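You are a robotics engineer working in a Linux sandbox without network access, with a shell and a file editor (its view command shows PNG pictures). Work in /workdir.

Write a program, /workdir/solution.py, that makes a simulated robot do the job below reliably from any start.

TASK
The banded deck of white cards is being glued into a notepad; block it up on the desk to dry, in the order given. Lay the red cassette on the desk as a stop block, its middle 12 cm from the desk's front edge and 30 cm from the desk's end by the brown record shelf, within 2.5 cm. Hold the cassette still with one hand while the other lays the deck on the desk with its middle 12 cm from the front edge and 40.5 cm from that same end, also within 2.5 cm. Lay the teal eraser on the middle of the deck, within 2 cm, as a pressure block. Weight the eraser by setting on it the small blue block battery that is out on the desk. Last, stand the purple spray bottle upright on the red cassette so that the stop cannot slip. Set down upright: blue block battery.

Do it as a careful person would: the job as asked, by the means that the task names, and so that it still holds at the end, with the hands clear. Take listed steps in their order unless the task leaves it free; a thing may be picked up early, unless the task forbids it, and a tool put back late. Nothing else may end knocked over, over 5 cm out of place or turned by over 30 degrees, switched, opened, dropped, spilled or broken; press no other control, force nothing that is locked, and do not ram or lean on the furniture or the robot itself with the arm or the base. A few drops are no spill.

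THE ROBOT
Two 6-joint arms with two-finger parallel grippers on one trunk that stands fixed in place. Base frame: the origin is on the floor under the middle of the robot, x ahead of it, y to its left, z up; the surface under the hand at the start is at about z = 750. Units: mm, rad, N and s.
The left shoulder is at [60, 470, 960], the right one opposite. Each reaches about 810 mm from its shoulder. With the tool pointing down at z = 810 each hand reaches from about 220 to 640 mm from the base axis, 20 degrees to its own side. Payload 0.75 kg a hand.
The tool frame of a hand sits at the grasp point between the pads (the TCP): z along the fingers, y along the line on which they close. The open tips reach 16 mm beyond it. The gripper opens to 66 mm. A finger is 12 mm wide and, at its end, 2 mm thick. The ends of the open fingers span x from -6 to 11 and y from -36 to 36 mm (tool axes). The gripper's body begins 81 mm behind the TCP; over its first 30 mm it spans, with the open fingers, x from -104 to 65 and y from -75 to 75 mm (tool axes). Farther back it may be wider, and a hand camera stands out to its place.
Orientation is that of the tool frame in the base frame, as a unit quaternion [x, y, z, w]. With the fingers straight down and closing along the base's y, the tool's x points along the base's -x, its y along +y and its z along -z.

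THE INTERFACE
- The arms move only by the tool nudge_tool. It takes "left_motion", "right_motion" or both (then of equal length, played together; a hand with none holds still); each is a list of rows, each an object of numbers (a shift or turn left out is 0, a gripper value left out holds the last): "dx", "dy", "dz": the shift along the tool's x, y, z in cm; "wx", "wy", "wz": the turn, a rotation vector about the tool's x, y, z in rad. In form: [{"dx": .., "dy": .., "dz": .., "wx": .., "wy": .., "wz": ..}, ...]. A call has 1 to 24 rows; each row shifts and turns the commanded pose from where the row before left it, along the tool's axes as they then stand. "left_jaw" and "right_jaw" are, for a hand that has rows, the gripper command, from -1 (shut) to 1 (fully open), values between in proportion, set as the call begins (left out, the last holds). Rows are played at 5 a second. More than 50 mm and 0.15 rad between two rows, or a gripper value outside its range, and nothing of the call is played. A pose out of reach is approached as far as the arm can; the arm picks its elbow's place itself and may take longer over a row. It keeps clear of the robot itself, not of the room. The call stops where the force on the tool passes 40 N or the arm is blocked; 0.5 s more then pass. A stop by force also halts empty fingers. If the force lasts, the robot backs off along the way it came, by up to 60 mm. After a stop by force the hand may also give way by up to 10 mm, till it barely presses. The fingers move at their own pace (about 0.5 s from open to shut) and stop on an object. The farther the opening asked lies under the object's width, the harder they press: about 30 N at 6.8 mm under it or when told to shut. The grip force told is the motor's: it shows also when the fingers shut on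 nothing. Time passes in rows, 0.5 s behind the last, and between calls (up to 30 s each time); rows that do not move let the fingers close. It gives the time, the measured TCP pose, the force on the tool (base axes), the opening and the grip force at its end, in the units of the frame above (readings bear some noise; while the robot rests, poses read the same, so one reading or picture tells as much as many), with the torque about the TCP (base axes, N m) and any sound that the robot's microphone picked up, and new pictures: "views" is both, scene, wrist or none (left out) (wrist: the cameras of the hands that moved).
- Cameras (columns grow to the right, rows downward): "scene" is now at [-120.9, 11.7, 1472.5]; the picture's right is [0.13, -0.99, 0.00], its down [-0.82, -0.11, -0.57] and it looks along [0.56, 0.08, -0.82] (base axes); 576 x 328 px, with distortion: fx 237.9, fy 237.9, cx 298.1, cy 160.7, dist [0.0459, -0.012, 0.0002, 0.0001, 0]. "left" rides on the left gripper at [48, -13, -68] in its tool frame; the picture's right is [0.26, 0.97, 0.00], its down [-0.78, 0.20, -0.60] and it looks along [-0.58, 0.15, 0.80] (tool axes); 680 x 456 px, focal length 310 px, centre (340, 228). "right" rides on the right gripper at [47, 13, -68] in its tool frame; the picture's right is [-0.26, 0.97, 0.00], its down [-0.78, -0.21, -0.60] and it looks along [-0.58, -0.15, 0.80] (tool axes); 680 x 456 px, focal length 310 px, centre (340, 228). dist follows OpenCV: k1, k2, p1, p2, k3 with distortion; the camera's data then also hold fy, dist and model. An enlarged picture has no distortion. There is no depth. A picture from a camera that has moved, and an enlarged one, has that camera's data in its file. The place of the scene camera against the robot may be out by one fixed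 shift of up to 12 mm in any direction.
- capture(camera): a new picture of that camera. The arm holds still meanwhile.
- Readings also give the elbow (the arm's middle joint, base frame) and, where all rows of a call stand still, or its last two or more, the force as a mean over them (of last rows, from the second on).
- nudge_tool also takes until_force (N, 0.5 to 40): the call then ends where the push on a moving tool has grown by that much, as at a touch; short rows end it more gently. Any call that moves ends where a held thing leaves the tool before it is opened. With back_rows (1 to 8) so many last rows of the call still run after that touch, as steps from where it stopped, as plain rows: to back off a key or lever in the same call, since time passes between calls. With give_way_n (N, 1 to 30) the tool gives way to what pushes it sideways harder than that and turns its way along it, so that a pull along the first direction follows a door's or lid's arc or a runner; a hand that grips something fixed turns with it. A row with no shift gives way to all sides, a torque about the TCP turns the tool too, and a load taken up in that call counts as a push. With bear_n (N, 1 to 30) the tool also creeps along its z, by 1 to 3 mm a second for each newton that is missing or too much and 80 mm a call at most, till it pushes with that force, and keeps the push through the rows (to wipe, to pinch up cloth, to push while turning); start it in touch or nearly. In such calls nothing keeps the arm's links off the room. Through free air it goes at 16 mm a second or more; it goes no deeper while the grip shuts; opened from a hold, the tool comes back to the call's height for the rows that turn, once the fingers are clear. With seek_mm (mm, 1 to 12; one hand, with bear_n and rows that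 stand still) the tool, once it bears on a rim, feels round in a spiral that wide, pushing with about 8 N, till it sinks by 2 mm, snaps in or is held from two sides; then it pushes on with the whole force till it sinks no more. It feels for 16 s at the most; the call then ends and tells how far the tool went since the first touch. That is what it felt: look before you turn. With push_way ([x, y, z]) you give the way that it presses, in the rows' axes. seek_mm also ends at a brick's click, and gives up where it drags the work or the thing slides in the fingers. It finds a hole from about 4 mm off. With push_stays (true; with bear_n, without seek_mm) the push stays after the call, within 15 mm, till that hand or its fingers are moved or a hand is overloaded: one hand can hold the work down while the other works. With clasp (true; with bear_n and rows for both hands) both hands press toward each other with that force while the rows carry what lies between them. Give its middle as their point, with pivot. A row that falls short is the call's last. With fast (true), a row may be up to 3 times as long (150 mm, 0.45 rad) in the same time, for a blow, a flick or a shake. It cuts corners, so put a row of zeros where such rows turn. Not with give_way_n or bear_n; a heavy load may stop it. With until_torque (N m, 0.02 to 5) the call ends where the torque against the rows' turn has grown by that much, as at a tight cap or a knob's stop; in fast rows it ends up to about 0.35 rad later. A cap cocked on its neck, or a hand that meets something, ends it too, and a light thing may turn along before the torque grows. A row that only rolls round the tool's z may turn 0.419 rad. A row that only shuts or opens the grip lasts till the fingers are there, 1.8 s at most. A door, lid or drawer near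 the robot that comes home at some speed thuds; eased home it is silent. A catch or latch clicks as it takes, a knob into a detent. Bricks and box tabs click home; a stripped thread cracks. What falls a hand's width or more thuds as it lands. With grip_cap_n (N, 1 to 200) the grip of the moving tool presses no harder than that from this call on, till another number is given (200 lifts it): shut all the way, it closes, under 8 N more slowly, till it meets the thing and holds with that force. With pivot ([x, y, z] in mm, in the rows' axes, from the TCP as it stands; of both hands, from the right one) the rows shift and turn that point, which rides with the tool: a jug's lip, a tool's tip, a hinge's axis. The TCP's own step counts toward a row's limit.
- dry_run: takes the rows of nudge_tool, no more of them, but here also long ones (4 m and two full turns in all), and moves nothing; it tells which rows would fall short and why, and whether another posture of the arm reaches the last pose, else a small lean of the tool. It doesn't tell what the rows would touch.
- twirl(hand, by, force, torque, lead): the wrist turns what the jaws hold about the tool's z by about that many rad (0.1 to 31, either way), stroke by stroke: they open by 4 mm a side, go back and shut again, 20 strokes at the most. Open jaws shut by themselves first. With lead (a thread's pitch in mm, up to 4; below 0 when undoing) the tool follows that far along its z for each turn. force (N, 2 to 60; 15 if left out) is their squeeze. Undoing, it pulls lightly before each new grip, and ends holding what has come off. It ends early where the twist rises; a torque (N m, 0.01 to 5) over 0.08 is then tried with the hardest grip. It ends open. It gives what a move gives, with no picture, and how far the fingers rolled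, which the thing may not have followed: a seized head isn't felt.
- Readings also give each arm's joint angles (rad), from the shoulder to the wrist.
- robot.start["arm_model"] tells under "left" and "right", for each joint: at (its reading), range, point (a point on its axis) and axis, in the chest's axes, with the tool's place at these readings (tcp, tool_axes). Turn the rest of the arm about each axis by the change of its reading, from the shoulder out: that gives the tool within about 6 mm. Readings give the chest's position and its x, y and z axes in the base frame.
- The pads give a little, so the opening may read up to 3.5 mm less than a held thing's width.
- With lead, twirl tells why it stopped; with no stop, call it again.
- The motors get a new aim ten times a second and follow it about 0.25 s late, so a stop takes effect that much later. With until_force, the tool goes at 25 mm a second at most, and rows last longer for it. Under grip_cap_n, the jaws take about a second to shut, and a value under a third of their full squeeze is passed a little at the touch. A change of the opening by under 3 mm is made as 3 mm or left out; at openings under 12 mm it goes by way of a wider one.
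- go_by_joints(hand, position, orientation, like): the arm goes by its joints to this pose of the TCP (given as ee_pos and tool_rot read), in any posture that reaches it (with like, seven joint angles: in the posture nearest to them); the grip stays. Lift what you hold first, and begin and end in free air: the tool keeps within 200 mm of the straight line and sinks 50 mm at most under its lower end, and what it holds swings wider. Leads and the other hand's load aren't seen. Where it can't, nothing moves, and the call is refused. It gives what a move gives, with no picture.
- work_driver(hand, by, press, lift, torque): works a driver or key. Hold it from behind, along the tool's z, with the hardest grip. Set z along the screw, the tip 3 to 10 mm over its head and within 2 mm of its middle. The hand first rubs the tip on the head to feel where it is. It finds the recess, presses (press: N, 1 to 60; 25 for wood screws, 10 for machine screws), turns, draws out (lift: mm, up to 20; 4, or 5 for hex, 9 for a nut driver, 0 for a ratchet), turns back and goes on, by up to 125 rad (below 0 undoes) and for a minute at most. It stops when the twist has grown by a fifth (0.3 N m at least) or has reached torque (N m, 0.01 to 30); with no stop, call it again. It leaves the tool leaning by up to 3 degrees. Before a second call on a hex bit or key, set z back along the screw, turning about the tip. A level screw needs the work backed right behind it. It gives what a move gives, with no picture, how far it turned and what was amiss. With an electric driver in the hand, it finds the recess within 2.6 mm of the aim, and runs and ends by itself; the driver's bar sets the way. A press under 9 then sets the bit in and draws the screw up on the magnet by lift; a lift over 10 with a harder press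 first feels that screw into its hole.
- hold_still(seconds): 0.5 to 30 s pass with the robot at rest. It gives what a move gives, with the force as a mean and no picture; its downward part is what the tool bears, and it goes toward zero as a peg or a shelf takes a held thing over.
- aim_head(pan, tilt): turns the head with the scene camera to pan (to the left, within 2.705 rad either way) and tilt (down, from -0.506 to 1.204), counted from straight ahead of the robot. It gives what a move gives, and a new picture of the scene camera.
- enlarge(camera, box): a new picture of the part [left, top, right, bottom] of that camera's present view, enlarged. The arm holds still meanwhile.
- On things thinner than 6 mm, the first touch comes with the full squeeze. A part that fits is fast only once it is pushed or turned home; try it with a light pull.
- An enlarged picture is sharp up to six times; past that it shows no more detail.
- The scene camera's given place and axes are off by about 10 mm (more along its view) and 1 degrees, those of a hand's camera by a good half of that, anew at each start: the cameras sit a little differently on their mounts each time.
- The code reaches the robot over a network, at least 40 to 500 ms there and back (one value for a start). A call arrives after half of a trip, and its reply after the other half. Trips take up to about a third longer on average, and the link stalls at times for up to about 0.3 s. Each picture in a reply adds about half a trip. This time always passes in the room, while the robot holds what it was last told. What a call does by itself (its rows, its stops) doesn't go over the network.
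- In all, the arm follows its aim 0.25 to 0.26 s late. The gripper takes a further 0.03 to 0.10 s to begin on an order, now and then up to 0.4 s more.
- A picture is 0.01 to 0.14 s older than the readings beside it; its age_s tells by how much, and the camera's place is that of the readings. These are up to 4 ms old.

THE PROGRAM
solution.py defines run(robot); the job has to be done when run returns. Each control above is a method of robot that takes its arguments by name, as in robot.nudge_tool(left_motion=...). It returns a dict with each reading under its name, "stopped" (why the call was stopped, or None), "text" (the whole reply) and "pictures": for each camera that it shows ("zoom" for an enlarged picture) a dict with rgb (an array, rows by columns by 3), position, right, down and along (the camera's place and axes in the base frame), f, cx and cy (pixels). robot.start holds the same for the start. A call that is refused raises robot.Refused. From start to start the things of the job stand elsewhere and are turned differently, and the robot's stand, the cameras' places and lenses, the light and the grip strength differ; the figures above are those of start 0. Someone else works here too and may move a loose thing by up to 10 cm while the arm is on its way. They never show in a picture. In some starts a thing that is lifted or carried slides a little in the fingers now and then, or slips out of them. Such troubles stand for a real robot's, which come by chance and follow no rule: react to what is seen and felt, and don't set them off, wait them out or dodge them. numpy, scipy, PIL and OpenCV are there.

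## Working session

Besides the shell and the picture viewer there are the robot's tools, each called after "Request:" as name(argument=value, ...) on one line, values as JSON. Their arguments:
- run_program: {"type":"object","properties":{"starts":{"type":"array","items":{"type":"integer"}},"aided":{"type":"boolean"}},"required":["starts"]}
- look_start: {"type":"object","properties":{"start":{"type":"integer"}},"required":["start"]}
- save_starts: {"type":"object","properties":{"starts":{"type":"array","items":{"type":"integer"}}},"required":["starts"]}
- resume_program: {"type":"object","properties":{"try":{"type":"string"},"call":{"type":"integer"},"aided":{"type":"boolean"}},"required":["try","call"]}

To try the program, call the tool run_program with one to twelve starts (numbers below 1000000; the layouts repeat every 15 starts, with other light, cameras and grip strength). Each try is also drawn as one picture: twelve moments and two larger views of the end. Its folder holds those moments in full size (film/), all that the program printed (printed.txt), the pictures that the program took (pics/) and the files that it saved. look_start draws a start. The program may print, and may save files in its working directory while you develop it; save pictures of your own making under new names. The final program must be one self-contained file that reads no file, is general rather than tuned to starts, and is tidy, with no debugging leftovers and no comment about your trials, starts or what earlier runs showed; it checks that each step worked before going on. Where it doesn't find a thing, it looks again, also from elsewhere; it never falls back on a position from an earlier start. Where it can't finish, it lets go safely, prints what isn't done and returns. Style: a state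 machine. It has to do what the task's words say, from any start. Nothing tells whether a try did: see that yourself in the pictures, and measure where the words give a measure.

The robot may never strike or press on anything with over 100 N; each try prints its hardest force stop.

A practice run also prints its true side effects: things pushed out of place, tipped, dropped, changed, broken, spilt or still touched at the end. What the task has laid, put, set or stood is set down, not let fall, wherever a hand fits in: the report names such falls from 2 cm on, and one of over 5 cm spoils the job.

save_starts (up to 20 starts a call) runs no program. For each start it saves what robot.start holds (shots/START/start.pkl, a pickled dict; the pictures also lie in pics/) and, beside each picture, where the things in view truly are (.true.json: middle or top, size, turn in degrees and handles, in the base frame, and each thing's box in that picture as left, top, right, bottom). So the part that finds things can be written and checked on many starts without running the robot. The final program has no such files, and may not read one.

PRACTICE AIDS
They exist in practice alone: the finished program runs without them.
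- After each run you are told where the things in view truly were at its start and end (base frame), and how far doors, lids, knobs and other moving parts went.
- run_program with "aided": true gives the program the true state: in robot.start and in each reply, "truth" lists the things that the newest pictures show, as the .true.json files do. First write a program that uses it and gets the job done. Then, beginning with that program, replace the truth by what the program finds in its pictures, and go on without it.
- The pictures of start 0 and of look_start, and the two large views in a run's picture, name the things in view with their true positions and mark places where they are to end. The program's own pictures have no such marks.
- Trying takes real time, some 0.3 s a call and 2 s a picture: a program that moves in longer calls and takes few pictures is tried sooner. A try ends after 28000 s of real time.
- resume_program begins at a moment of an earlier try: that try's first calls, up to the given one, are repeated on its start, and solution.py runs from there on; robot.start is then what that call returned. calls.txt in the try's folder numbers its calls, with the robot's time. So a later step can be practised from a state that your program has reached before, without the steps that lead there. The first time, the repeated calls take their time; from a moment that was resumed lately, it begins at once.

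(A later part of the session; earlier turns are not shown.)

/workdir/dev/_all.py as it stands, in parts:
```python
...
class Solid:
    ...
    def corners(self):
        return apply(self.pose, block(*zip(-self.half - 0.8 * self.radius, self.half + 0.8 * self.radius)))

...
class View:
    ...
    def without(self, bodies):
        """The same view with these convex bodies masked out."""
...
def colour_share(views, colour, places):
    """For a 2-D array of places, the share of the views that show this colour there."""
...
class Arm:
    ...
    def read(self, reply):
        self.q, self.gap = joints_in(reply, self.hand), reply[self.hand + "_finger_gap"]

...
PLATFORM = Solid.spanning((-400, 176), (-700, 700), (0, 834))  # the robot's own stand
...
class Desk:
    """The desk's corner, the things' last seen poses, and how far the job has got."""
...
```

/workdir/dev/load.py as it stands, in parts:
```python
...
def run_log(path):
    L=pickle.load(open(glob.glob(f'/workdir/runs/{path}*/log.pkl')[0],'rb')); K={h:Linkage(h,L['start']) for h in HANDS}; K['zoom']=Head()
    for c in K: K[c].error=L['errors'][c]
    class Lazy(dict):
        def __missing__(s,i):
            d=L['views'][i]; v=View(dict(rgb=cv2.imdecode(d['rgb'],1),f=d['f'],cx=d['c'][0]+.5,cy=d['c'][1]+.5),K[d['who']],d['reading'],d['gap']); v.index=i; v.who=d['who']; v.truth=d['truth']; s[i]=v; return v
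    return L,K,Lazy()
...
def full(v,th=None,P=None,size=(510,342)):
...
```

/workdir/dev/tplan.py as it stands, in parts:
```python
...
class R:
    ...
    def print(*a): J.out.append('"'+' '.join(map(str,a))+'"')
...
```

```bash
cd /workdir; cat src/50_desk.py
```

```text
# ---------------------------------------------------------------- what is known of the desk

PLATFORM = Solid.spanning((-400, 176), (-700, 700), (0, 834))  # the robot's own stand
WORK_AREA = ((200, 700), (-400, 400))  # what the arms reach
FROM_FRONT = 120.0
FROM_END = {CASSETTE: 300.0, DECK: 405.0}
RESTS_ON = {ERASER: DECK, BATTERY: ERASER, BOTTLE: CASSETTE}
ALLOWED = {CASSETTE: (18, 18), DECK: (18, 18), ERASER: (15, 15), BATTERY: (17, 10), BOTTLE: (20, 18)}  # along, across
BERTH = {BATTERY: 3.0, BOTTLE: 5.0}  # more room for what tips easily
SURE = 0.45  # fit from which a thing counts as found
LIKELY = 0.3  # fit that bears out what is expected anyway


class Desk:
    """The desk's corner, the things' last seen poses, and how far the job has got."""

    def __init__(self):
        self.front, self.end, self.level = None, None, DESK_HEIGHT
        self.poses = {}
        self.doubtful = set(THINGS)  # to be looked for before they are relied on
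        self.laid = ()

    def area(self):
        return WORK_AREA if self.front is None else ((self.front, self.front + 430), (self.end - 800, self.end))

    def around(self, thing):
        return tuple((middle - 130, middle + 130) for middle in self.middle(thing)[:2])

    def middle(self, thing):
        return (self.poses[thing] @ shift(z=thing.size[Z] / 2))[:3, 3]

    def solids(self, but=()):
        """What to keep clear of, the desk top first: the stand, the gear at the back and the things of the job."""
        back = self.area()[X][1]
        fixed = [Solid.spanning((0, 1500), (-1500, 1500), (0, self.level)), PLATFORM,
                 Solid.spanning((back - 30, 1500), (-1500, 1500), (0, self.level + 30)),
                 Solid.spanning((back + 70, 1500), (-1500, 1500), (0, self.level + 250))]
        return fixed + [replace(solid, radius=BERTH.get(thing, 0.0))
                        for thing in self.poses if thing not in but for solid in self.solids_of([thing])]

    def solids_of(self, things):
        return [solid for thing in things for solid in thing.solids(self.poses[thing])]

    # -- seeing

    def find_corner(self, views):
        """Finds the front edge and the left end, where the white top stops. Tells whether both are clear."""
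        views = [view.without([PLATFORM.corners().clip((0, -700, 700))] if view.gap is None else []) for view in views]
        x, y = np.meshgrid(np.arange(120.0, 640), np.arange(520.0, -300, -1), indexing="ij")
        white = colour_share(views, "white", np.dstack([x, y, np.full(x.shape, self.level)]))

        def rise(profile):
            wide, narrow = (np.convolve(profile, np.r_[np.ones(n), 0, -np.ones(n)] / n, "same") for n in (20, 3))
            near = 20 + wide[20:300].argmax()
            return near - 10 + narrow[near - 10:near + 10].argmax(), wide[near]

        row, front_step = rise(np.percentile(white[:, 260:], 60, axis=1))
        column, end_step = rise(np.percentile(white[row + 10:row + 300], 60, axis=0))
        self.front, self.end = x[row, 0], y[0, column]
        return min(front_step, end_step) > 0.4

    def find_level(self, views):
        """Takes the height of the top from the flat things that lie on it."""
        heights = []
        for thing in (CASSETTE, DECK):
            if thing in self.poses:
                pose = self.poses[thing]
                clear = [view for view in views if thing.outline.support(pose[None], [view], 4.0)[0][0] > 0.4]
                if len(clear) > 2:
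                    heights.append(thing.outline.fit(pose, clear, RESTING * [1, 1, 6, 1, 1, 1])[Z, 3])
        rise = np.mean(heights) - self.level if heights else 0.0
        self.level += rise
        self.poses = {thing: shift(z=rise) @ pose for thing, pose in self.poses.items()}

    def views_of(self, thing, views):
        """The views, less what the taller things hide."""
        tops = {some: max(solid.top() for solid in self.solids_of([some])) for some in self.poses}
        taller = self.solids_of(other for other in tops if tops[other] > tops.get(thing, np.inf) + 5)
        return [view.without(solid.corners() for solid in taller) for view in views]

    def could_rest(self, thing, pose):
        """Whether a thing in this pose is borne under its middle, and is not inside another."""
        points = apply(pose, thing.bulk)
        beneath = np.r_[points[:, :2].mean(0), points[:, Z].min() - 4]
        others = self.solids_of(other for other in self.poses if other is not thing and other not in self.doubtful
                                and other.foot(self.poses[other]) < beneath[Z] + 8)
        borne = beneath[Z] < self.level or clearance(beneath[None], 0.0, others) < 1
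        return borne and clearance(points + [0, 0, 4], 0.0, others) > -3

    def search(self, thing, views, area=None, enough=SURE):
        """Looks for a thing that stands or lies on the desk or on a flat thing. Tells whether it is found."""
        floors = [(area or self.area(), self.level)]
        for base in RESTS_ON.values():
            if thing in RESTS_ON and base is not thing and base in self.poses and base not in self.doubtful:
                x, y, z = (self.poses[base] @ shift(z=base.size[Z]))[:3, 3]
                floors.append((((x - 40, x + 40), (y - 55, y + 55)), z))
        views = self.views_of(thing, views)
        found = [thing.find(views, *floor, stance) for floor in floors for stance in (np.eye(4), *thing.stances)]
        pose, quality = max(found, key=lambda fit: fit[1] + 0.1 * fit[0][Z, Z] + 0.2 * self.could_rest(thing, fit[0]))
        if quality >= enough:
            self.poses[thing] = pose
        return quality >= enough

    def refit(self, thing, views, freedom=RESTING):
        """Measures a thing where it was last seen, in views from close by. Tells whether it is there."""
        views = self.views_of(thing, views)
        pose = thing.outline.fit(self.poses[thing], views, freedom)
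        there = thing.outline.support(pose[None], views, 1.5)[0][0] >= SURE
        if there:
            self.poses[thing] = pose
            self.doubtful.discard(thing)
        return there

    def measure(self, thing, views, freedom=RESTING):
        """Measures a thing where it was last seen or near there. Tells whether it is found."""
        self.doubtful.add(thing)
        if not self.refit(thing, views, freedom) and self.search(thing, views, self.around(thing)):
            self.doubtful.discard(thing)
        return thing not in self.doubtful

    def watch(self, view):
        """Compares a view from afar with what is known. Follows loose things that have been moved; about
        those that are laid or stacked it only raises a doubt."""
        for thing, pose in list(self.poses.items()):
            views = self.views_of(thing, [view])
            if thing.outline.support(pose[None], views, 1.5)[1][0] < 0.5:
                continue
            seen = thing.outline.fit(pose, views, RESTING)
            support = thing.outline.support(seen[None], views, 1.5)[0][0]
            moved = np.linalg.norm(seen[:3, 3] - pose[:3, 3]) > 12
            if thing in self.laid or thing.foot(pose) > self.level + 5:
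                if moved or support < LIKELY:
                    self.doubtful.add(thing)
            elif support < SURE:
                self.search(thing, [view], self.around(thing))
            elif moved:
                self.poses[thing] = seen

    # -- where things are to go

    def mark(self, thing):
        """The pose in which the task wants a thing."""
        if thing in RESTS_ON:
            return upright(self.poses[RESTS_ON[thing]]) @ shift(z=RESTS_ON[thing].size[Z])
        return shift(self.front + FROM_FRONT, self.end - FROM_END[thing], self.level) @ turn(Z, math.pi / 2)

    def goals(self, thing):
        """The poses to aim for: the mark, either way round. The deck keeps a small gap to the cassette."""
        goal = self.mark(thing)
        if thing is DECK:
            goal[Y, 3] = np.clip(self.poses[CASSETTE][Y, 3] - 107, goal[Y, 3] - 14, goal[Y, 3])
        return np.array([goal, goal @ turn(Z, math.pi)])

    def misplacement(self, thing, goal):
        """How far a thing is from resting at a goal, as a share of what is allowed."""
        off = np.linalg.solve(goal, self.poses[thing])
        rests = abs(off[Z, 3]) < 6 and off[Z, Z] > 0.99 and self.could_rest(thing, self.poses[thing])
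        return np.linalg.norm(off[:2, 3] / ALLOWED[thing]) if rests else np.inf

    def in_place(self, thing):
        return thing in self.laid and thing not in self.doubtful and self.misplacement(thing, self.mark(thing)) < 1

    def lying_on(self, thing):
        """The things that rest on a thing, or on what rests on it."""
        pose = self.poses[thing]
        length, width, height = thing.size
        above = Solid.spanning((2 - length / 2, length / 2 - 2), (2 - width / 2, width / 2 - 2), (height, 300), pose)
        return [other for other, at in self.poses.items() if other is not thing and not is_lying(pose)
                and other.foot(at) > pose[Z, 3] + 5 and above.distance(apply(at, other.bulk)).min() < 0]

    def in_the_way(self, thing):
        """The things that lie on a thing or where it is to go, the uppermost first."""
        place = thing.solids(self.goals(thing)[0])[0]
        blocking = []
        for other, pose in self.poses.items():
            margin = 1 if {thing, other} == set(FROM_END) and other in self.laid else 12
            points = apply(pose, other.bulk)
            beneath = points[:, Z].max() < place.corners()[:, Z].min() + 4
            if other is not thing and not beneath and place.distance(points).min() < margin:
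                blocking += [other] + self.lying_on(other)
        return sorted(blocking + self.lying_on(thing), key=lambda other: -other.foot(self.poses[other]))

    def inward(self, thing):
        """A short shift that takes a thing towards where an arm reaches well, and not into the others."""
        angles = np.arange(16) * math.pi / 8
        steps = shift(60 * np.cos(angles), 60 * np.sin(angles))
        ends = apply(steps @ self.poses[thing], thing.bulk)
        away = np.linalg.norm(np.abs(ends[..., :2].mean(1)) - (360, 180), axis=1)
        return steps[np.argmin(away + 300 * crowding(clearance(ends, 0.0, self.solids(but=[thing])[1:]), 30))]

    def free_spots(self, thing, near, attitudes, keep_free=()):
        """Poses on the desk, clear of the other things and of the places that the job needs."""
        spots = block(self.front + np.arange(70, 280, 20), self.end - np.arange(80, 660, 20), [self.level])
        needed = [solid for flat in FROM_END for solid in flat.solids(self.mark(flat))]
        columns = spots[:, None] + block([0], [0], np.arange(5, thing.size[Z], 50))
        room = clearance(columns, thing.size[X] / 2, [*self.solids(but=[thing])[1:], *needed, *keep_free], 120.0)
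        cost = np.linalg.norm(spots[:, :2] - near[:2], axis=1) + 800 * crowding(room, 50 + thing.size[Z] / 4)
        best = spots[np.argsort(cost)[[0, 3, 9, 25]]]
        return (shift(*best.T)[:, None] @ attitudes).reshape(-1, 4, 4)
```

```bash
cd /workdir; cat src/60_handler.py
```

```text
# ---------------------------------------------------------------- handling

# From a grasp to where the hand's camera sees the whole thing, the best first.
VANTAGES = shift([35, 0, 60, -35, 45, 0], 0, [-85, -85, -60, -80, -52, -56])


@dataclass
class Plan:
    """Which hand takes a thing, how, and where it puts it."""
    thing: Thing
    arm: Arm
    grip: Grip
    tool: np.ndarray  # the tool's pose in the thing's frame
    choice: int  # among the goals
    height: float  # at which the thing is carried

    def raised(self, pose):
        return shift(z=self.height - self.thing.foot(pose)) @ pose


def pressing_grip(thing, pose):
    """Two fingertips on top of a low thing, spread apart if it is broad."""
    points = apply(pose, thing.bulk)
    top = np.linalg.solve(pose, shift(*points[:, :2].mean(0), points[:, Z].max()) @ turn(Z, yaw_of(pose)))
    if thing in (CASSETTE, DECK):
        tools = tools_at([(-24, 0, 0), (0, 0, 0), (24, 0, 0)], 0, range(0, 360, 30), range(-40, 41, 10))
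        return Grip(top @ tools, 0, 30, straight_in(30))
    return Grip(top @ tools_at([(0, 0, 0)], 0, range(0, 360, 30)), 0, 6, straight_in(30))


def vantage_costs(arm, grasps, solids):
    """How awkward each vantage near each grasp is; infinite where it cannot be had."""
    q, spare = arm.angles(grasps[..., None, :, :] @ VANTAGES)
    room = clearance(*arm.balls(q, OPENING), solids)
    cost = crowding(spare, 0.08) + crowding(room, 20) + 0.12 * np.arange(len(VANTAGES))
    return np.where((spare > 0) & (room > 4), cost, np.inf)


def vantage(arm, grasp, solids):
    """A pose near a grasp from which to look at the thing."""
    return grasp @ VANTAGES[vantage_costs(arm, grasp, solids).argmin()]


def grasp_costs(arm, thing, pose, grip, stops, solids):
    """How awkward each of a grip's tool poses is with the thing in this pose; infinite where it cannot be had."""
    grasps, foot = pose @ grip.tools, thing.foot(pose)
    tools = grasps @ stops[:, None]
    q, spare = arm.angles(tools)
    hand = arm.balls(q, grip.opening)
    tips = apply(tools, block([TIP[X]], (-grip.opening / 2 - 2, grip.opening / 2 + 2), [TIP[Z] - 3]))
    room = np.min([clearance(*hand, [solid for solid in solids if solid.top() >= foot + 14]),
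                   clearance(*hand, [solid for solid in solids if solid.top() < foot + 14]) + 12,
                   clearance(*arm.balls(q), thing.solids(pose)) + 5,
                   2 * clearance(tips, 0.0, [solid for solid in solids if solid.top() > foot + 4])], 0)
    cost = 3 * (1 + grasps[:, Z, Z]) + 4 * crowding(room, 35).max(0) + crowding(spare, 0.35).max(0)
    cost += vantage_costs(arm, grasps, solids + thing.solids(pose)).min(-1)
    return np.where((spare.min(0) > 0) & (room.min(0) > 4), cost, np.inf)


class Handler:
    """Looks, picks up, sets down and holds, with either hand."""

    def __init__(self, robot):
        self.robot = robot
        self.arms = [Arm(robot, hand) for hand in HANDS]
        self.head, self.scene = Head(), robot.start["pictures"]["scene"]
        self.desk = Desk()
        self.random = np.random.default_rng(0)
        self.holder = None  # the arm that holds a thing down
        self.snags = 0  # setbacks since a step last worked

    def other(self, arm):
        return self.arms[arm is self.arms[0]]

    def free_arms(self):
        return [arm for arm in self.arms if arm is not self.holder]

    def solids(self, arm):
        return self.desk.solids() + self.other(arm).solids()

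    def park(self, *arms):
        """Takes hands up and out of the head's view, the higher one first."""
        for arm in sorted(arms, key=lambda arm: -arm.pose[Z, 3]):
            if arm is not self.holder and np.linalg.norm((arm.pose - PARKING[arm.hand])[:3, 3]) > 60:
                arm.travel(PARKING[arm.hand], self.solids(arm), 45)

    def jitter(self, costs):
        """Costs with some chance in them after a setback, so that a retry goes another way."""
        return costs + self.random.uniform(0, 0.6 * self.snags, np.shape(costs))

    # -- looking

    def overview(self):
        """An enlarged picture of the work area from the head, with the arms masked out."""
        points = np.r_[block(*WORK_AREA, [DESK_HEIGHT]), [(560, 250, DESK_HEIGHT + 230)]]
        local = apply(np.linalg.inv(camera_pose_in(self.scene)), points)
        pixels = local[:, :2] / local[:, 2:] * self.scene["f"] + (self.scene["cx"], self.scene["cy"])
        size = np.array(self.scene["rgb"].shape[1::-1])
        half = size / 2 * min((np.ptp(pixels, axis=0) / size).max(), 0.9)
        middle = np.clip((pixels.min(0) + pixels.max(0)) / 2, half, size - half)
        box = np.r_[middle - half, middle + half].round().astype(int).tolist()
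        picture = self.robot.enlarge(camera="scene", box=box)["pictures"]["zoom"]
        view = View(picture, self.head, camera_pose_in(picture))
        return view.without(solid.corners() for arm in self.arms for solid in arm.solids())

    def watch(self):
        """Checks from the head whether anything has been moved. Returns the view."""
        view = self.overview()
        self.desk.watch(view)
        return view

    def look_at(self, arm, target, distance, unlike=(), margin=40):
        """Views (one, or none) of a spot from a free place, in a posture unlike the given ones or else a near one."""
        count = 600
        tools = pointing(*(self.random.uniform(-limit, limit, count) for limit in (math.pi, 0.7, 0.45)))
        cameras = tools @ arm.linkage.mount()
        distances = distance * self.random.uniform(0.8, 1.2, (count, 1))
        tools[:, :3, 3] = target - cameras[:, :3, 3] - cameras[:, :3, Z] * distances
        q, spare = arm.angles(tools)
        solids = self.solids(arm)
        good = (spare > 0.1) & (cameras[:, Z, Z] < -0.62) & (clearance(*arm.balls(q, arm.gap), solids) > margin)
        changes = np.linalg.norm((q - np.array([arm.q, *unlike])[:, None]) * [3, 3, 3, 1, 2, 0.7], axis=-1)
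        merit = np.minimum(changes.min(0), 2.5) - 0.1 * changes[0] if len(unlike) else -changes[0]
        for index in [i for i in np.argsort(-merit) if good[i]][:5]:
            path = arm.route(arm.pose, tools[index], solids, margin=margin)
            if path is not None:
                arm.follow(path, 22)
                return [arm.look()]
        return []

    def look_round(self, arm, targets, count, margin=40):
        """So many views from unlike postures, going through the targets (a spot and a distance each) in turn."""
        views = []
        for spot, distance in itertools.islice(itertools.cycle(targets), 2 * count):
            if len(views) < count:
                views += self.look_at(arm, spot, distance, [view.reading for view in views], margin)
        return views

    def look_closely(self, thing):
        """Looks from several sides at where a thing is thought to be. Tells whether it is found there or near."""
        desk, spot = self.desk, self.desk.middle(thing)
        for arm in sorted(self.free_arms(), key=lambda arm: np.linalg.norm(arm.linkage.shoulder - spot)):
            self.park(self.other(arm))
            views = self.look_round(arm, [(spot, 200 + thing.size[Z] / 2)], 3)
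            if views and (desk.search(thing, views, desk.around(thing)) or desk.refit(thing, views)):
                return True
        return False

    def look_all_over(self, arm, thing):
        desk = self.desk
        self.park(self.other(arm))
        targets = [((desk.front + x, desk.end - 360 + arm.linkage.side * y, desk.level), 330)
                   for x, y in ((120, 180), (250, 20), (250, 180))]
        views = self.look_round(arm, targets, len(targets))
        return bool(views) and desk.search(thing, views)

    def seek(self, thing):
        """Looks for a thing where it is thought to be, then where the head sees it, then all over the desk.

        The bottle is tall enough to be struck, so the head looks for it before a hand comes near.
        """
        desk = self.desk
        if thing is BOTTLE or thing not in desk.poses or not self.look_closely(thing):
            self.park(*self.arms)
            desk.search(thing, [self.overview()])
            if not (thing in desk.poses and self.look_closely(thing)
                    or any(self.look_all_over(arm, thing) for arm in self.free_arms())):
                raise Setback(f"the {thing.name} is not to be seen")
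        desk.doubtful.discard(thing)

    def close_in(self, arm, thing, tool, hover):
        """Brings a hand to just short of a pose on a thing. Tells whether the thing was still about where it was."""
        desk, before = self.desk, self.desk.poses[thing]

        def stayed():
            step = between(before, desk.poses[thing])
            return np.linalg.norm(step[:3]) < 18 and np.linalg.norm(step[3:]) < 0.3

        self.park(self.other(arm))
        if arm.pose[Z, 3] < before[Z, 3] + thing.size[Z] + 40:
            self.park(arm)
        arm.set_gap(OPENING)
        lookout = vantage(arm, before @ tool, self.solids(arm))
        arm.travel(lookout, self.solids(arm))
        overview, views = self.watch(), [arm.look()]
        if not desk.measure(thing, views + [overview] * (thing is BOTTLE)) or not stayed():
            return False
        arm.glide(desk.poses[thing] @ tool @ hover, pace=12)
        if thing is BOTTLE:
            self.watch()
        else:
            views.append(arm.look())
            if desk.refit(thing, views[1:]):
                desk.refit(thing, views)
            else:
                arm.glide(lookout, pace=12)
                if not desk.measure(thing, [arm.look()]) or not stayed():
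                    return False
                arm.glide(desk.poses[thing] @ tool @ hover, pace=12)
        return stayed()

    # -- picking up and setting down

    def plan(self, thing, goals, ignoring=()):
        """The least awkward way to take a thing to one of the goals, or None."""
        pose, options = self.desk.poses[thing], []
        solids = self.desk.solids(but=(thing, *ignoring)) + (self.holder.solids() if self.holder else [])
        highest = max(thing.foot(pose), thing.foot(goals[0]))
        height = max(self.desk.level + 20, highest + 12 + thing.size[Z] / 25)
        for arm, grip in itertools.product(self.free_arms(), thing.grips):
            pick = grip.cost + grasp_costs(arm, thing, pose, grip, grip.way_in, solids)
            for choice, goal in enumerate(goals if pick.min() < np.inf else ()):
                costs = pick + grasp_costs(arm, thing, goal, grip, np.array([grip.way_in[0], np.eye(4)]), solids)
                costs = self.jitter(costs) + 0.1 * np.linalg.norm(between(pose, goal)[3:])
                costs += np.linalg.norm((goal - pose)[:2, 3]) / 300
                options += [(cost, Plan(thing, arm, grip, tool, choice, height))
                            for cost, tool in zip(costs, grip.tools) if cost < np.inf]
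        for _, plan in sorted(options, key=lambda option: option[0])[:25]:
            start, goal = (plan.raised(end) @ plan.tool for end in (pose, goals[plan.choice]))
            arm, around = plan.arm, solids + thing.solids(pose)
            if (arm.route(start, goal, solids, Load(thing, np.linalg.inv(plan.tool))) is not None
                    and arm.route(PARKING[arm.hand], vantage(arm, pose @ plan.tool, around), around) is not None):
                return plan
        return None

    def pick_up(self, plan):
        """Closes the fingers on the thing, and checks by their gap that they have it."""
        arm, grip, pose = plan.arm, plan.grip, self.desk.poses[plan.thing]
        if grip.opening < OPENING:
            arm.set_gap(grip.opening)
        for stop in grip.way_in[1:]:
            arm.settle(pose @ plan.tool @ stop, 2.3)
        arm.set_gap(0)
        if not -5 < arm.gap - grip.width < 6:
            raise Setback(f"missed the {plan.thing.name}")
        within = np.linalg.inv(plan.tool)
        within[[X, Z], 3] = np.linalg.solve(arm.pose, pose)[[X, Z], 3]
        arm.load = Load(plan.thing, within)
        del self.desk.poses[plan.thing]

    def check_load(self, plan):
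        """Sees that the thing is still held, and how far it has slid. Returns the hand's view, less the thing."""
        arm, load, outline = plan.arm, plan.arm.load, plan.thing.outline
        view = arm.look()
        if arm.gap < plan.grip.width - 6:
            raise Setback(f"the {load.thing.name} slipped out")
        views = [self.overview() if load.thing is BOTTLE else view]
        pose = outline.fit(arm.pose @ load.within, views, GRIPPED)
        if outline.support(pose[None], views, 1.0)[0][0] > LIKELY:
            load.within = np.linalg.solve(arm.pose, pose)
        return view.without(solid.corners() for solid in load.thing.solids(arm.pose @ load.within))

    def lower_onto(self, plan, goal):
        """Lowers the thing till it rests, lets go and draws the fingers out."""
        arm = plan.arm
        tool = goal @ np.linalg.inv(arm.load.within)
        arm.settle(shift(z=7) @ tool)
        arm.glide(shift(z=2) @ tool, pace=3)
        arm.press_down(2, 6)
        self.release(plan, plan.thing.foot(goal))

    def release(self, plan, level):
        arm, thing = plan.arm, plan.thing
        pose = arm.pose @ arm.load.within
        pose = pose if is_lying(pose) else upright(pose)
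        self.desk.poses[thing] = shift(z=level - thing.foot(pose)) @ pose
        self.desk.doubtful.add(thing)
        arm.load = None
        arm.set_gap(plan.grip.opening)
        arm.glide(arm.pose @ plan.grip.way_in[0], pace=5)

    def put_back(self, plan, hurry):
        """Gets rid of a load, if it is still held: on a free spot nearby or, in a hurry, straight down."""
        arm, thing, desk = plan.arm, plan.thing, self.desk
        arm.nudge([{}] * 3)
        if arm.gap > plan.grip.width - 6:
            pose = arm.pose @ arm.load.within
            beneath = shift(z=desk.level - thing.foot(pose)) @ pose
            if not hurry and clearance(apply(beneath, thing.bulk), 0.0, desk.solids()[1:]) < 5:
                spot = desk.free_spots(thing, pose[:3, 3], turn(Z, yaw_of(pose)))[0]
                arm.travel(plan.raised(spot) @ np.linalg.inv(arm.load.within), self.solids(arm))
            arm.press_down(2, 18)
        self.release(plan, desk.level)

    def back_off(self, arm):
        """Opens an empty hand and draws it back from where it is, as far as the arm allows."""
        arm.set_gap(arm.gap + 24)
        for goal in (arm.pose @ shift(z=-50), shift(z=50) @ arm.pose, arm.pose @ shift(z=-25)):
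            if arm.angles(goal)[1] > -0.1:
                return arm.glide(goal, pace=12)

    # -- holding

    def press_on(self, arm, thing, keep_free=()):
        """Holds a low thing down with two fingertips, the hand clear of the given solids. Tells whether it does."""
        desk, pose = self.desk, self.desk.poses[thing]
        grip = pressing_grip(thing, pose)
        costs = grasp_costs(arm, thing, pose, grip, grip.way_in, desk.solids(but=[thing]))
        costs += 7 * crowding(clearance(*arm.balls(arm.angles(pose @ grip.tools)[0], grip.opening), keep_free), 60)
        if costs.min() == np.inf:
            raise Setback(f"no way to hold the {thing.name}")
        place = grip.tools[self.jitter(costs).argmin()]
        if not self.close_in(arm, thing, place, grip.way_in[0]):
            return False
        tool = desk.poses[thing] @ place
        self.holder = arm
        arm.set_gap(grip.opening)
        arm.settle(shift(z=10) @ tool, 2.5)
        arm.glide(shift(z=3) @ tool, pace=3)
        desk.refit(thing, [arm.press_down(4, 8, stay=True)])
        if abs(arm.pose[Z, 3] - tool[Z, 3]) > 7:
            raise Setback(f"the fingertips are not on the {thing.name}")
        return True

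    def release_hold(self):
        arm, self.holder = self.holder, None
        if arm is not None:
            arm.glide(shift(z=16) @ arm.pose, shift(z=16) @ arm.pose @ shift(z=-50), pace=6)
            arm.set_gap(OPENING)
```

```bash
cd /workdir; cat src/70_job.py; cat dev/rec.py; cat dev/show.py dev/load.py
```

```text
# ---------------------------------------------------------------- the job


class State(Enum):
    SURVEY = auto()
    CHOOSE = auto()
    HOLD = auto()
    APPROACH = auto()
    DRAG = auto()
    GRASP = auto()
    CARRY = auto()
    SET_DOWN = auto()
    CHECK = auto()
    INSPECT = auto()
    RECOVER = auto()
    DONE = auto()


@dataclass
class Errand:
    """A thing to be moved: to its place or, if spots are given, aside."""
    thing: Thing
    spots: np.ndarray = None
    stuck: bool = False  # no plainer way to move it was found


class Job(Handler):
    """The state machine: each state does its step, checks it and names the next state.

    The things are laid in the order of THINGS, each by APPROACH, GRASP, CARRY, SET_DOWN and CHECK. The same states
    put aside a thing that is in the way, and stand up one that has fallen over.
    """

    PATIENCE = 10  # setbacks in a row that are put up with
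    MOST_STATES = 400

    def __init__(self, robot):
        super().__init__(robot)
        self.surveyed = False
        self.errand, self.way = None, None

    def run(self):
        actions = {State.SURVEY: self.survey, State.CHOOSE: self.choose, State.HOLD: self.hold,
                   State.APPROACH: self.approach, State.DRAG: self.drag, State.GRASP: self.grasp,
                   State.CARRY: self.carry, State.SET_DOWN: self.set_down, State.CHECK: self.check,
                   State.INSPECT: self.inspect, State.RECOVER: self.recover}
        state = State.SURVEY
        for _ in range(self.MOST_STATES):
            try:
                state = actions[state]()
            except (Setback, self.robot.Refused) as setback:
                print(f"{state.name}: {setback}")
                self.snags += 1
                state = State.RECOVER
            if state is State.DONE or self.snags > self.PATIENCE:
                break
        if state is State.DONE:
            print("done")
        else:
            self.give_up()

    def goals(self):
        return self.desk.goals(self.errand.thing) if self.errand.spots is None else self.errand.spots

    def put_aside(self, thing, keep_free=(), stuck=False):
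        """Takes up standing a thing on a free spot nearby.

        One that is stuck goes towards where an arm reaches well; if it lies, it only gets its top turned
        to the robot.
        """
        self.release_hold()
        desk, pose = self.desk, self.desk.poses[thing]
        near = desk.middle(thing) + self.random.normal(0, 20, 3)
        attitudes = turn(Z, yaw_of(pose) + np.arange(8) * math.pi / 4)
        if stuck:
            near += desk.inward(thing)[:3, 3]
        if stuck and is_lying(pose):
            turns = turn(Z, np.array([0.8, 1.0, 1.2]) * math.pi - math.atan2(pose[Y, Z], pose[X, Z]))
            attitudes = turns @ shift(*-desk.middle(thing)[:2], -thing.foot(pose)) @ pose
        self.errand = Errand(thing, desk.free_spots(thing, near, attitudes, keep_free), stuck)
        return State.APPROACH

    # -- the states

    def survey(self):
        """Calibrates the arms and cameras on what lies about, and finds the desk's corner and the things."""
        desk = self.desk = Desk()
        unknown = [Solid.spanning((300, 700), (-400, 400), (0, DESK_HEIGHT + BOTTLE.size[Z] + 15))]
        for mounting in (self.head, *(arm.linkage for arm in self.arms)):
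            mounting.error = 0 * mounting.error
        for arm in self.arms:
            arm.set_gap(OPENING)
            arm.travel(PARKING[arm.hand], self.solids(arm) + unknown)
        self.scene = self.robot.aim_head(pan=0.07 * (self.snags % 3), tilt=0.93)["pictures"]["scene"]
        views = [self.overview()]
        for thing in THINGS:
            desk.search(thing, views, enough=LIKELY)
        if BOTTLE not in desk.poses:
            raise Setback("the bottle is not to be seen")
        for arm in self.arms:
            targets = [((x, y * arm.linkage.side, DESK_HEIGHT), distance) for x, y, distance in (
                (560, 60, 330), (400, 150, 300), (270, 230, 260), (540, -60, 240), (360, 0, 200),
                (560, 0, 200), (300, 100, 190), (420, 250, 300), (500, 20, 400))]
            views += self.look_round(arm, targets, len(targets), margin=60)
            self.park(arm)
        views.append(self.overview())
        if min(calibrate(views).values()) < 20 or not desk.find_corner(views):
            raise Setback("the survey is not clear")
        desk.poses = {}
        desk.doubtful = {thing for thing in THINGS if not (desk.search(thing, views[-1:]) or desk.search(thing, views))}
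        desk.find_level(views)
        desk.find_corner(views)
        self.surveyed, self.snags = True, 0
        return State.CHOOSE

    def choose(self):
        """Takes up the first step that is not done, or what has to be cleared away for it."""
        desk = self.desk
        for index, thing in enumerate(THINGS):
            for needed in (BOTTLE, thing):
                if needed in desk.doubtful:
                    self.seek(needed)
            if not desk.in_place(thing):
                break
        else:
            return State.INSPECT
        desk.laid = THINGS[:index]
        blocking = desk.in_the_way(thing)
        if blocking or is_lying(desk.poses[thing]):
            return self.put_aside((blocking + [thing])[0])
        self.errand = Errand(thing)
        if thing is not DECK:
            self.release_hold()
        return State.HOLD if thing is DECK and self.holder is None else State.APPROACH

    def hold(self):
        """Holds the cassette still with the left hand, leaving the right one room to fetch and lay the deck."""
        columns = [Solid.spanning((-45, 45), (-80, 80), (0, 260), upright(pose))
                   for pose in (self.desk.poses[DECK], self.desk.mark(DECK))]
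        return State.APPROACH if self.press_on(self.arms[0], CASSETTE, columns) else State.CHOOSE

    def approach(self):
        """Brings a hand over the thing. Where there is no way to move it, clears one."""
        thing, desk = self.errand.thing, self.desk
        pose, goals = desk.poses[thing], self.goals()
        way = self.way = self.plan(thing, goals)
        if way is not None:
            return State.GRASP if self.close_in(way.arm, thing, way.tool, way.grip.way_in[0]) else State.CHOOSE
        self.snags += 1
        for other in desk.poses:
            way = None if other in (thing, *desk.laid) else self.plan(thing, goals, ignoring=[other])
            if way is not None:
                line = sweep(pose @ way.tool, goals[way.choice] @ way.tool, count=4)
                return self.put_aside(other, [solid for tool in line for solid in way.arm.solids(tool)])
        if self.errand.stuck and (thing.size[Z] < 15 or is_lying(pose)):
            return State.DRAG
        return self.put_aside(thing, stuck=True)

    def drag(self):
        """Slides a low thing out from where the fingers cannot get round it."""
        thing, desk = self.errand.thing, self.desk
        arm = min(self.arms, key=lambda arm: np.linalg.norm(arm.linkage.shoulder - desk.middle(thing)))
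        if self.press_on(arm, thing):
            step = desk.inward(thing)
            arm.glide(shift(z=-2) @ step @ arm.pose, pace=5)
            desk.poses[thing] = step @ desk.poses[thing]
            self.release_hold()
            desk.measure(thing, [arm.look()])
        return State.CHOOSE

    def grasp(self):
        self.pick_up(self.way)
        return State.CARRY

    def carry(self):
        """Takes the thing a stage further, low over the desk, and looks at it and at where it is to go."""
        way, arm, desk = self.way, self.way.arm, self.desk
        sunk = way.height - way.thing.foot(arm.pose @ arm.load.within)
        goal = way.raised(self.goals()[way.choice]) @ np.linalg.inv(arm.load.within)
        distance, angle = np.linalg.norm((goal - arm.pose)[:2, 3]), np.linalg.norm(between(arm.pose, goal)[3:])
        if sunk > 6:
            arm.glide(shift(z=sunk) @ arm.pose, pace=5)
        elif distance > 12 or angle > 0.15:
            arm.travel(goal, self.solids(arm), short=80.0 * (distance > 130))
        else:
            return State.SET_DOWN
        view = self.check_load(way)
        base = RESTS_ON.get(way.thing, CASSETTE if way.thing is DECK else None)
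        near = np.linalg.norm((goal - arm.pose)[:2, 3]) < 100
        if self.errand.spots is None and base is not None and near and not desk.refit(base, [view]):
            desk.watch(self.overview().without(s.corners() for s in way.thing.solids(arm.pose @ arm.load.within)))
            if base in desk.doubtful:
                raise Setback(f"the {base.name} is not where it was laid")
        return State.CARRY

    def set_down(self):
        self.lower_onto(self.way, self.goals()[self.way.choice])
        return State.CHECK

    def check(self):
        """Looks at where the thing has come to rest."""
        thing, arm, desk = self.way.thing, self.way.arm, self.desk
        arm.set_gap(OPENING)
        views = [self.overview() if thing is BOTTLE else arm.look()]
        arm.glide(vantage(arm, desk.poses[thing] @ self.way.tool, self.solids(arm)), pace=12)
        views.append(arm.look())
        if self.errand.spots is not None:
            desk.measure(thing, views)
            return State.CHOOSE
        if not (desk.refit(thing, views, RESTING * [1, 1, 3, 1, 1, 1]) or desk.measure(thing, views[1:])):
            self.seek(thing)
        if desk.misplacement(thing, self.goals()[0]) > 0.75:
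            raise Setback(f"the {thing.name} is not in its place")
        desk.laid, self.snags = desk.laid + (thing,), 0
        self.release_hold()
        return State.CHOOSE

    def inspect(self):
        """With the hands clear, checks that everything is still in its place."""
        self.park(*self.arms)
        self.watch()
        for thing in THINGS:
            if thing in self.desk.doubtful:
                self.seek(thing)
        self.park(*self.arms)
        return State.DONE if all(self.desk.in_place(thing) for thing in THINGS) else State.CHOOSE

    def recover(self):
        """Empties the hands, gets them out of the way and looks at the desk anew."""
        self.let_go()
        if not self.surveyed:
            return State.SURVEY
        self.watch()
        self.park(*self.arms)
        self.watch()
        return State.CHOOSE

    def let_go(self):
        for arm in self.arms:
            if arm.load:
                self.put_back(self.way, hurry=self.snags % 2 == 0)
            if arm is not self.holder and arm.pose[Z, 3] < 1030:
                self.back_off(arm)
        self.release_hold()

    def give_up(self):
        try:
            self.let_go()
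            self.park(*self.arms)
        except (Setback, self.robot.Refused) as setback:
            print(f"could not draw back: {setback}")
        print("not done:", ", ".join(thing.name for thing in THINGS if not self.desk.in_place(thing)))


def run(robot):
    Job(robot).run()


# ======== development recorder
import pickle, time, traceback, sys
np.set_printoptions(suppress=True, linewidth=220)
_LOG = open('dbg.txt', 'w'); _TRUTH = {}; _T = [0.0]; _VIEWS = []; _CALLS = [0]
_NAMES = {'cassette':'cassette','banded card deck':'deck','eraser':'eraser','block battery':'battery','desk cleaner bottle':'bottle'}
def _log(*a): print('%6.1f #%d' % (_T[0], _CALLS[0]), *a, file=_LOG, flush=True)
def _p(P): return '(%.1f %.1f %.1f y%.1f t%.1f)' % (*P[:3, 3], np.degrees(yaw_of(P)), np.degrees(np.arccos(min(1, abs(P[2, 2])))))
def _d(a, b): return (between(a, b) * [1, 1, 1, 57.3, 57.3, 57.3]).round(1)
def _true(thing):
    t = _TRUTH.get(thing.name)
    if not t: return ''
    c = np.array(t['centre'], float); y = np.radians(t['yaw'])
    if thing is BOTTLE: c[:2] += 9.5 * np.array([np.cos(y), np.sin(y)])
    return 'true(%.1f %.1f %.0f y%.0f t%.0f)' % (c[0], c[1], t['foot_top_z'][0], t['yaw'], t['tilt'])
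class _Robot:
    def __init__(s, r): s.r = r; s.start = r.start; s.Refused = r.Refused
    def __getattr__(s, name):
        def call(**kw):
            out = getattr(s.r, name)(**kw); _CALLS[0] += 1
            _T[0] = out.get('t', _T[0])
            for t in out.get('truth', []) or []:
                if t['name'] in _NAMES and 'centre' in t and (t['name'] != 'cassette' or t['centre'][0] < _FRONT[0] + 370 and t['size'][1] < 65):
                    o = _TRUTH.get(_NAMES[t['name']])
                    if o and not _HELD(_NAMES[t['name']]) and np.linalg.norm(np.subtract(o['centre'], t['centre'])) > 8: _log('TRULY MOVED', t['name'], o['centre'], o['yaw'], '->', t['centre'], t['yaw'], t['tilt'])
                    _TRUTH[_NAMES[t['name']]] = t
                if t['name'] == 'desk front': _FRONT[:] = [t['top'][0] - 150, t['top'][1] + 1050]
            if out.get('stopped'): _log('STOPPED', out['stopped'])
            if 'Sound' in out['text'] or 'sound' in out['text']: _log('SOUND', [l for l in out['text'].split('\n') if 'ound' in l])
            _LAST[0] = out
            if 't' in out: _NUDGES.append((name, kw, {k: v for k, v in out.items() if k not in ('pictures', 'text', 'truth')}))
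            return out
        return call
_NUDGES = []; _FRONT = [195, 0]; _LAST = [None]
def _wrap(cls, name, after=None, before=None):
    f = cls.__dict__[name]; static = isinstance(f, staticmethod); f = f.__func__ if static else f
    def g(*a, **k):
        if before: before(*a, **k)
        out = f(*a, **k)
        if after: after(out, *a, **k)
        return out
    setattr(cls, name, staticmethod(g) if static else g)
def _force(s): return _LAST[0].get(s.hand + '_ft_force')
_wrap(Arm, 'glide', lambda o, s, *st, **k: _log('  glide', s.hand, _p(st[-1]), 'err', (s.pose[:3, 3] - st[-1][:3, 3]).round(1), _d(st[-1], s.pose)[3:], 'dq', ((s.q - s.linkage.motor_angles(st[-1])) * 1000).round(0), 'F', _force(s), 'gap', s.gap))
_wrap(Arm, 'travel', lambda o, s, g, *a, **k: _log('  travel', s.hand, _p(g), 'err', (s.pose[:3, 3] - g[:3, 3]).round(1), 'q', s.q.round(2), 'gap', s.gap))
_wrap(Arm, 'press_down', lambda o, s, *a, **k: _log('  pressed', s.hand, _p(s.pose), 'F', _force(s), 'gap', s.gap))
_wrap(Arm, 'set_gap', lambda o, s, g: _log('  gap', s.hand, g, s.gap, _p(s.pose)))
def _keep(v, tag):
    v.index = len(_VIEWS)
    _VIEWS.append(dict(rgb=cv2.imencode('.png', v.rgb)[1], f=v.focal, c=v.centre, who=tag, reading=v.reading, gap=v.gap, t=_T[0], truth=dict(_TRUTH)))
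    _log('  view', v.index, tag)
_wrap(Arm, 'look', lambda v, s, *a, **k: _keep(v, s.hand))
_wrap(Handler, 'overview', lambda v, s, *a: _keep(v, 'zoom'))
def _fitlog(what):
    def after(o, s, thing, views, *a, **k):
        P = s.poses.get(thing)
        sup = thing.outline.support(P[None], s.views_of(thing, views), 1.5) if P is not None else ([0], [0])
        _log(what, thing.name, [v.index for v in views], bool(o), _p(P) if P is not None else None, _true(thing), 'sup %.2f shown %.2f' % (sup[0][0], sup[1][0]))
        if P is not None: _FITS.append((what, thing.name, [v.index for v in views], P, bool(o)))
    return after
_FITS = []
_wrap(Desk, 'refit', _fitlog('refit')); _wrap(Desk, 'search', _fitlog('search'))
_wrap(Thing, 'find', lambda o, s, v, *a: o[1] > 0.25 and _log('    find', s.name, _p(o[0]), '%.2f' % o[1]))
_wrap(Desk, 'find_corner', lambda o, s, v: _log('corner', o, s.front, s.end, '%.1f' % s.level, 'true', _FRONT))
_wrap(Handler, 'plan', lambda o, s, thing, goals, **k: _log('PLAN', thing.name, o.arm.hand, _p(s.desk.poses[thing] @ o.tool), '->', _p(goals[o.choice] @ o.tool), 'grip', thing.grips.index(o.grip), k or '') if o else _log('NOPLAN', thing.name))
def _loadlog(o, s, plan):
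    arm = plan.arm; P = arm.pose @ arm.load.within; th = arm.load.thing
    _log('load', th.name, _d(np.linalg.inv(plan.tool), arm.load.within), _p(P), _true(th), 'gap', arm.gap)
    _FITS.append(('load', th.name, [o.index, o.index + 1] if th is BOTTLE else [o.index], P, True))
_wrap(Handler, 'check_load', _loadlog)
for _c, _ns in ((Handler, ('seek', 'put_back')), (Job, ('hold', 'approach', 'drag', 'grasp', 'set_down', 'check', 'inspect', 'recover', 'put_aside', 'give_up'))):
    for _n in _ns: _wrap(_c, _n, before=(lambda n: lambda s, *a, **k: _log(n.upper(), *[x.name for x in a if isinstance(x, Thing)]))(_n))
_wrap(Desk, 'watch', lambda o, s, v: _log('watch', v.index, ' '.join('%s %.2f/%.2f' % (t.name[:4], *[x[0] for x in t.outline.support(t.outline.fit(P, s.views_of(t, [v]), RESTING)[None], s.views_of(t, [v]), 1.5)]) for t, P in s.poses.items()), 'DOUBT' if s.doubtful else '', *[t.name for t in s.doubtful]))
_print = print
def print(*a, **k):
    if 'file' not in k: _log('SAID', *a)
    _print(*a, **k)
_cal = calibrate
def calibrate(views):
    t = time.process_time(); o = _cal(views)
    _log('calibrated', len(views), list(o.values()), '%.1fs' % (time.process_time() - t))
    for m in o: _log('   ', np.where(m.ERROR_SPREAD < 1, m.error * 57.3, m.error).round(1))
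    return o
_JOB = []
def _HELD(n): return any(a.load and a.load.thing.name == n for j in _JOB for a in j.arms)
def run(robot):
    job = Job(_Robot(robot)); _JOB.append(job)
    try: job.run()
    except Exception:
        _log(traceback.format_exc()); print(traceback.format_exc()[-900:])
    for th in THINGS: _log('END', th.name, _p(job.desk.poses[th]) if th in job.desk.poses else None, _true(th))
    start = {k: v for k, v in robot.start.items()}
    pickle.dump(dict(nudges=_NUDGES, views=_VIEWS, fits=_FITS, start=start, errors=dict(left=job.arms[0].linkage.error, right=job.arms[1].linkage.error, zoom=job.head.error), desk=(job.desk.front, job.desk.end, job.desk.level)), open('log.pkl', 'wb'))
    print('t', _T[0], 'calls', _CALLS[0], 'views', len(_VIEWS), 'cpu %.0f' % time.process_time())
# show.py RUN i j:thing ...   pictures with the last fit that used them
exec(open('/workdir/dev/load.py').read())
L,K,V=run_log(sys.argv[1]); ims=[]
for a in sys.argv[2:]:
    i,_,n=a.partition(':'); i=int(i)
    f=[f for f in L['fits'] if i in f[2] and (not n or f[1].startswith(n))]
    ims.append(full(V[i],BY[f[-1][1]],f[-1][3]) if f else full(V[i]))
cv2.imwrite('view/w.png',grid(ims,min(3,len(ims)))[...,::-1])
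import sys,glob,pickle,time; sys.path.insert(0,'/workdir/dev')
exec(compile(''.join(open(f).read() for f in sorted(glob.glob('/workdir/src/*.py'))),'/workdir/dev/_all.py','exec'))
open('/workdir/dev/_all.py','w').write(''.join(open(f).read() for f in sorted(glob.glob('/workdir/src/*.py'))))
np.set_printoptions(suppress=True,linewidth=200)
def old_views(s):
    L=pickle.load(open(f'/workdir/runs/004_start{s}/log.pkl','rb')); K={h:Linkage(h,L[0][1]) for h in HANDS}; K['zoom']=Head(); V=[]
    for tag,r in L:
        if tag.startswith('v ') or tag in('start','zoom'):
            for c,p in r['pictures'].items():
                if c=='scene': continue
                v=View(p,K[c],camera_pose_in(p)) if c=='zoom' else View(p,K[c],joints_in(r,c),66.)
                v.c=c; v.tag=tag; v.truth=r.get('truth'); V.append(v)
    return K,V,L
def calibrated(s):
    K,V,L=old_views(s); ref=pickle.load(open(f'/workdir/dev/ref{s}.pkl','rb'))
    for c in K: K[c].error=ref[c]
    for v in V: v.update()
    T={}
    for tag,r in L[:4]:
        for t in r.get('truth',[]):
            if 'centre' in t and (t['name'] not in T or t['centre'][0]<T[t['name']]['centre'][0]): T[t['name']]=t
    return K,V,T
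def tpose(t): return shift(*t['centre'][:2],750)@turn(Z,np.radians(t['yaw']))
def grid(ims,n,size=None):
    size=size or ims[0].shape[1::-1]
    ims=[cv2.resize(i,size,interpolation=cv2.INTER_AREA) for i in ims]
    while len(ims)%n: ims.append(ims[0]*0)
    return np.vstack([np.hstack(ims[i:i+n]) for i in range(0,len(ims),n)])
NAMES={'cassette':'cassette','deck':'banded card deck','eraser':'eraser','battery':'block battery','bottle':'desk cleaner bottle'}
def overlay(v,th,P,size=400,found=True):
    _,spot,pl,out=th.outline.contour(P[None],v); px=v.project(pl)
    c=(px.min(0)+px.max(0))/2; k=size/(np.ptp(px,axis=0).max()*1.3+10)
    M=np.array([[k,0,size/2-k*c[0]],[0,k,size/2-k*c[1]]])
    im=cv2.warpAffine(np.clip(v.balanced*210,0,255).astype(np.uint8),M,(size,size),flags=cv2.INTER_CUBIC)
    for p in px: cv2.circle(im,tuple(np.round(((p-c)*k+size/2)*8).astype(int)),10,(0,255,0),-1,cv2.LINE_AA,3)
    if found:
        pl,out,off,sc=th.outline.edges(P,v,3)
        for p in v.project(pl+out*off[:,None]): cv2.circle(im,tuple(np.round(((p-c)*k+size/2)*8).astype(int)),8,(255,0,255),-1,cv2.LINE_AA,3)
    return im
def run_log(path):
    L=pickle.load(open(glob.glob(f'/workdir/runs/{path}*/log.pkl')[0],'rb')); K={h:Linkage(h,L['start']) for h in HANDS}; K['zoom']=Head()
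    for c in K: K[c].error=L['errors'][c]
    class Lazy(dict):
        def __missing__(s,i):
            d=L['views'][i]; v=View(dict(rgb=cv2.imdecode(d['rgb'],1),f=d['f'],cx=d['c'][0]+.5,cy=d['c'][1]+.5),K[d['who']],d['reading'],d['gap']); v.index=i; v.who=d['who']; v.truth=d['truth']; s[i]=v; return v
    return L,K,Lazy()
BY={t.name:t for t in THINGS}
def full(v,th=None,P=None,size=(510,342)):
    im=np.clip(v.balanced*210,0,255).astype(np.uint8).copy(); im[v.hidden>0]//=2
    if P is not None:
        _,spot,pl,out=th.outline.contour(P[None],v)
        for p in v.project(pl): cv2.circle(im,tuple(np.round(np.clip(p,-1e4,1e4)*8).astype(int)),14,(0,255,0),-1,cv2.LINE_AA,3)
        pl,out,off,sc=th.outline.edges(P,v,3)
        for p in v.project(pl+out*off[:,None]): cv2.circle(im,tuple(np.round(p*8).astype(int)),10,(255,0,255),-1,cv2.LINE_AA,3)
    cv2.putText(im,str(v.index),(5,25),0,.8,(255,255,0),2)
    return cv2.resize(im,size,interpolation=cv2.INTER_AREA)
```

```bash
cd /workdir; grep -n "corner" runs/009_start*/dbg.txt; cat > /tmp/c.py <<'E'
exec(open('/workdir/dev/load.py').read())
L,K,V=run_log('009_start18')
views=[V[i] for i in range(20)]
print([v.who for v in views])
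d=Desk(); d.level=L['desk'][2]
views=[view.without([PLATFORM.corners().clip((0, -700, 700))] if view.gap is None else []) for view in views]
x, y = np.meshgrid(np.arange(120.0, 640), np.arange(520.0, -300, -1), indexing="ij")
white = colour_share(views, "white", np.dstack([x, y, np.full(x.shape, d.level)]))
a=(white*255).astype(np.uint8)[::-1]
a=cv2.cvtColor(a,cv2.COLOR_GRAY2RGB)
b=full(V[19],size=(820,470))
cv2.imwrite('/workdir/view/w.png',np.vstack([a,b])[...,::-1])
E
rm -f view/w.png; python3 /tmp/c.py
```

```text
runs/009_start12/dbg.txt:45: 156.9 #55 corner True 251.0 352.0 750.0 true [245.0, 350.0]
runs/009_start12/dbg.txt:59: 156.9 #55 corner True 251.0 352.0 750.4 true [245.0, 350.0]
runs/009_start15/dbg.txt:44: 174.9 #56 corner True 207.0 347.0 750.0 true [195.0, 350.0]
runs/009_start15/dbg.txt:58: 174.9 #56 corner True 207.0 346.0 750.9 true [195.0, 350.0]
runs/009_start17/dbg.txt:45: 180.4 #56 corner True 302.0 300.0 750.0 true [295.0, 300.0]
runs/009_start17/dbg.txt:60: 180.4 #56 corner True 302.0 300.0 751.1 true [295.0, 300.0]
runs/009_start18/dbg.txt:45: 168.9 #55 corner True 251.0 349.0 750.0 true [245.0, 350.0]
runs/009_start18/dbg.txt:60: 168.9 #55 corner True 252.0 500.0 751.7 true [245.0, 350.0]
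runs/009_start5/dbg.txt:43: 155.2 #55 corner True 245.0 400.0 750.0 true [245.0, 400.0]
runs/009_start5/dbg.txt:56: 155.2 #55 corner True 246.0 399.0 751.8 true [245.0, 400.0]
runs/009_start7/dbg.txt:45: 158.9 #56 corner True 298.0 400.0 750.0 true [295.0, 400.0]
runs/009_start7/dbg.txt:60: 158.9 #56 corner True 297.0 402.0 748.2 true [295.0, 400.0]
['zoom', 'left', 'left', 'left', 'left', 'left', 'left', 'left', 'left', 'left', 'right', 'right', 'right', 'right', 'right', 'right', 'right', 'right', 'right', 'zoom']
```

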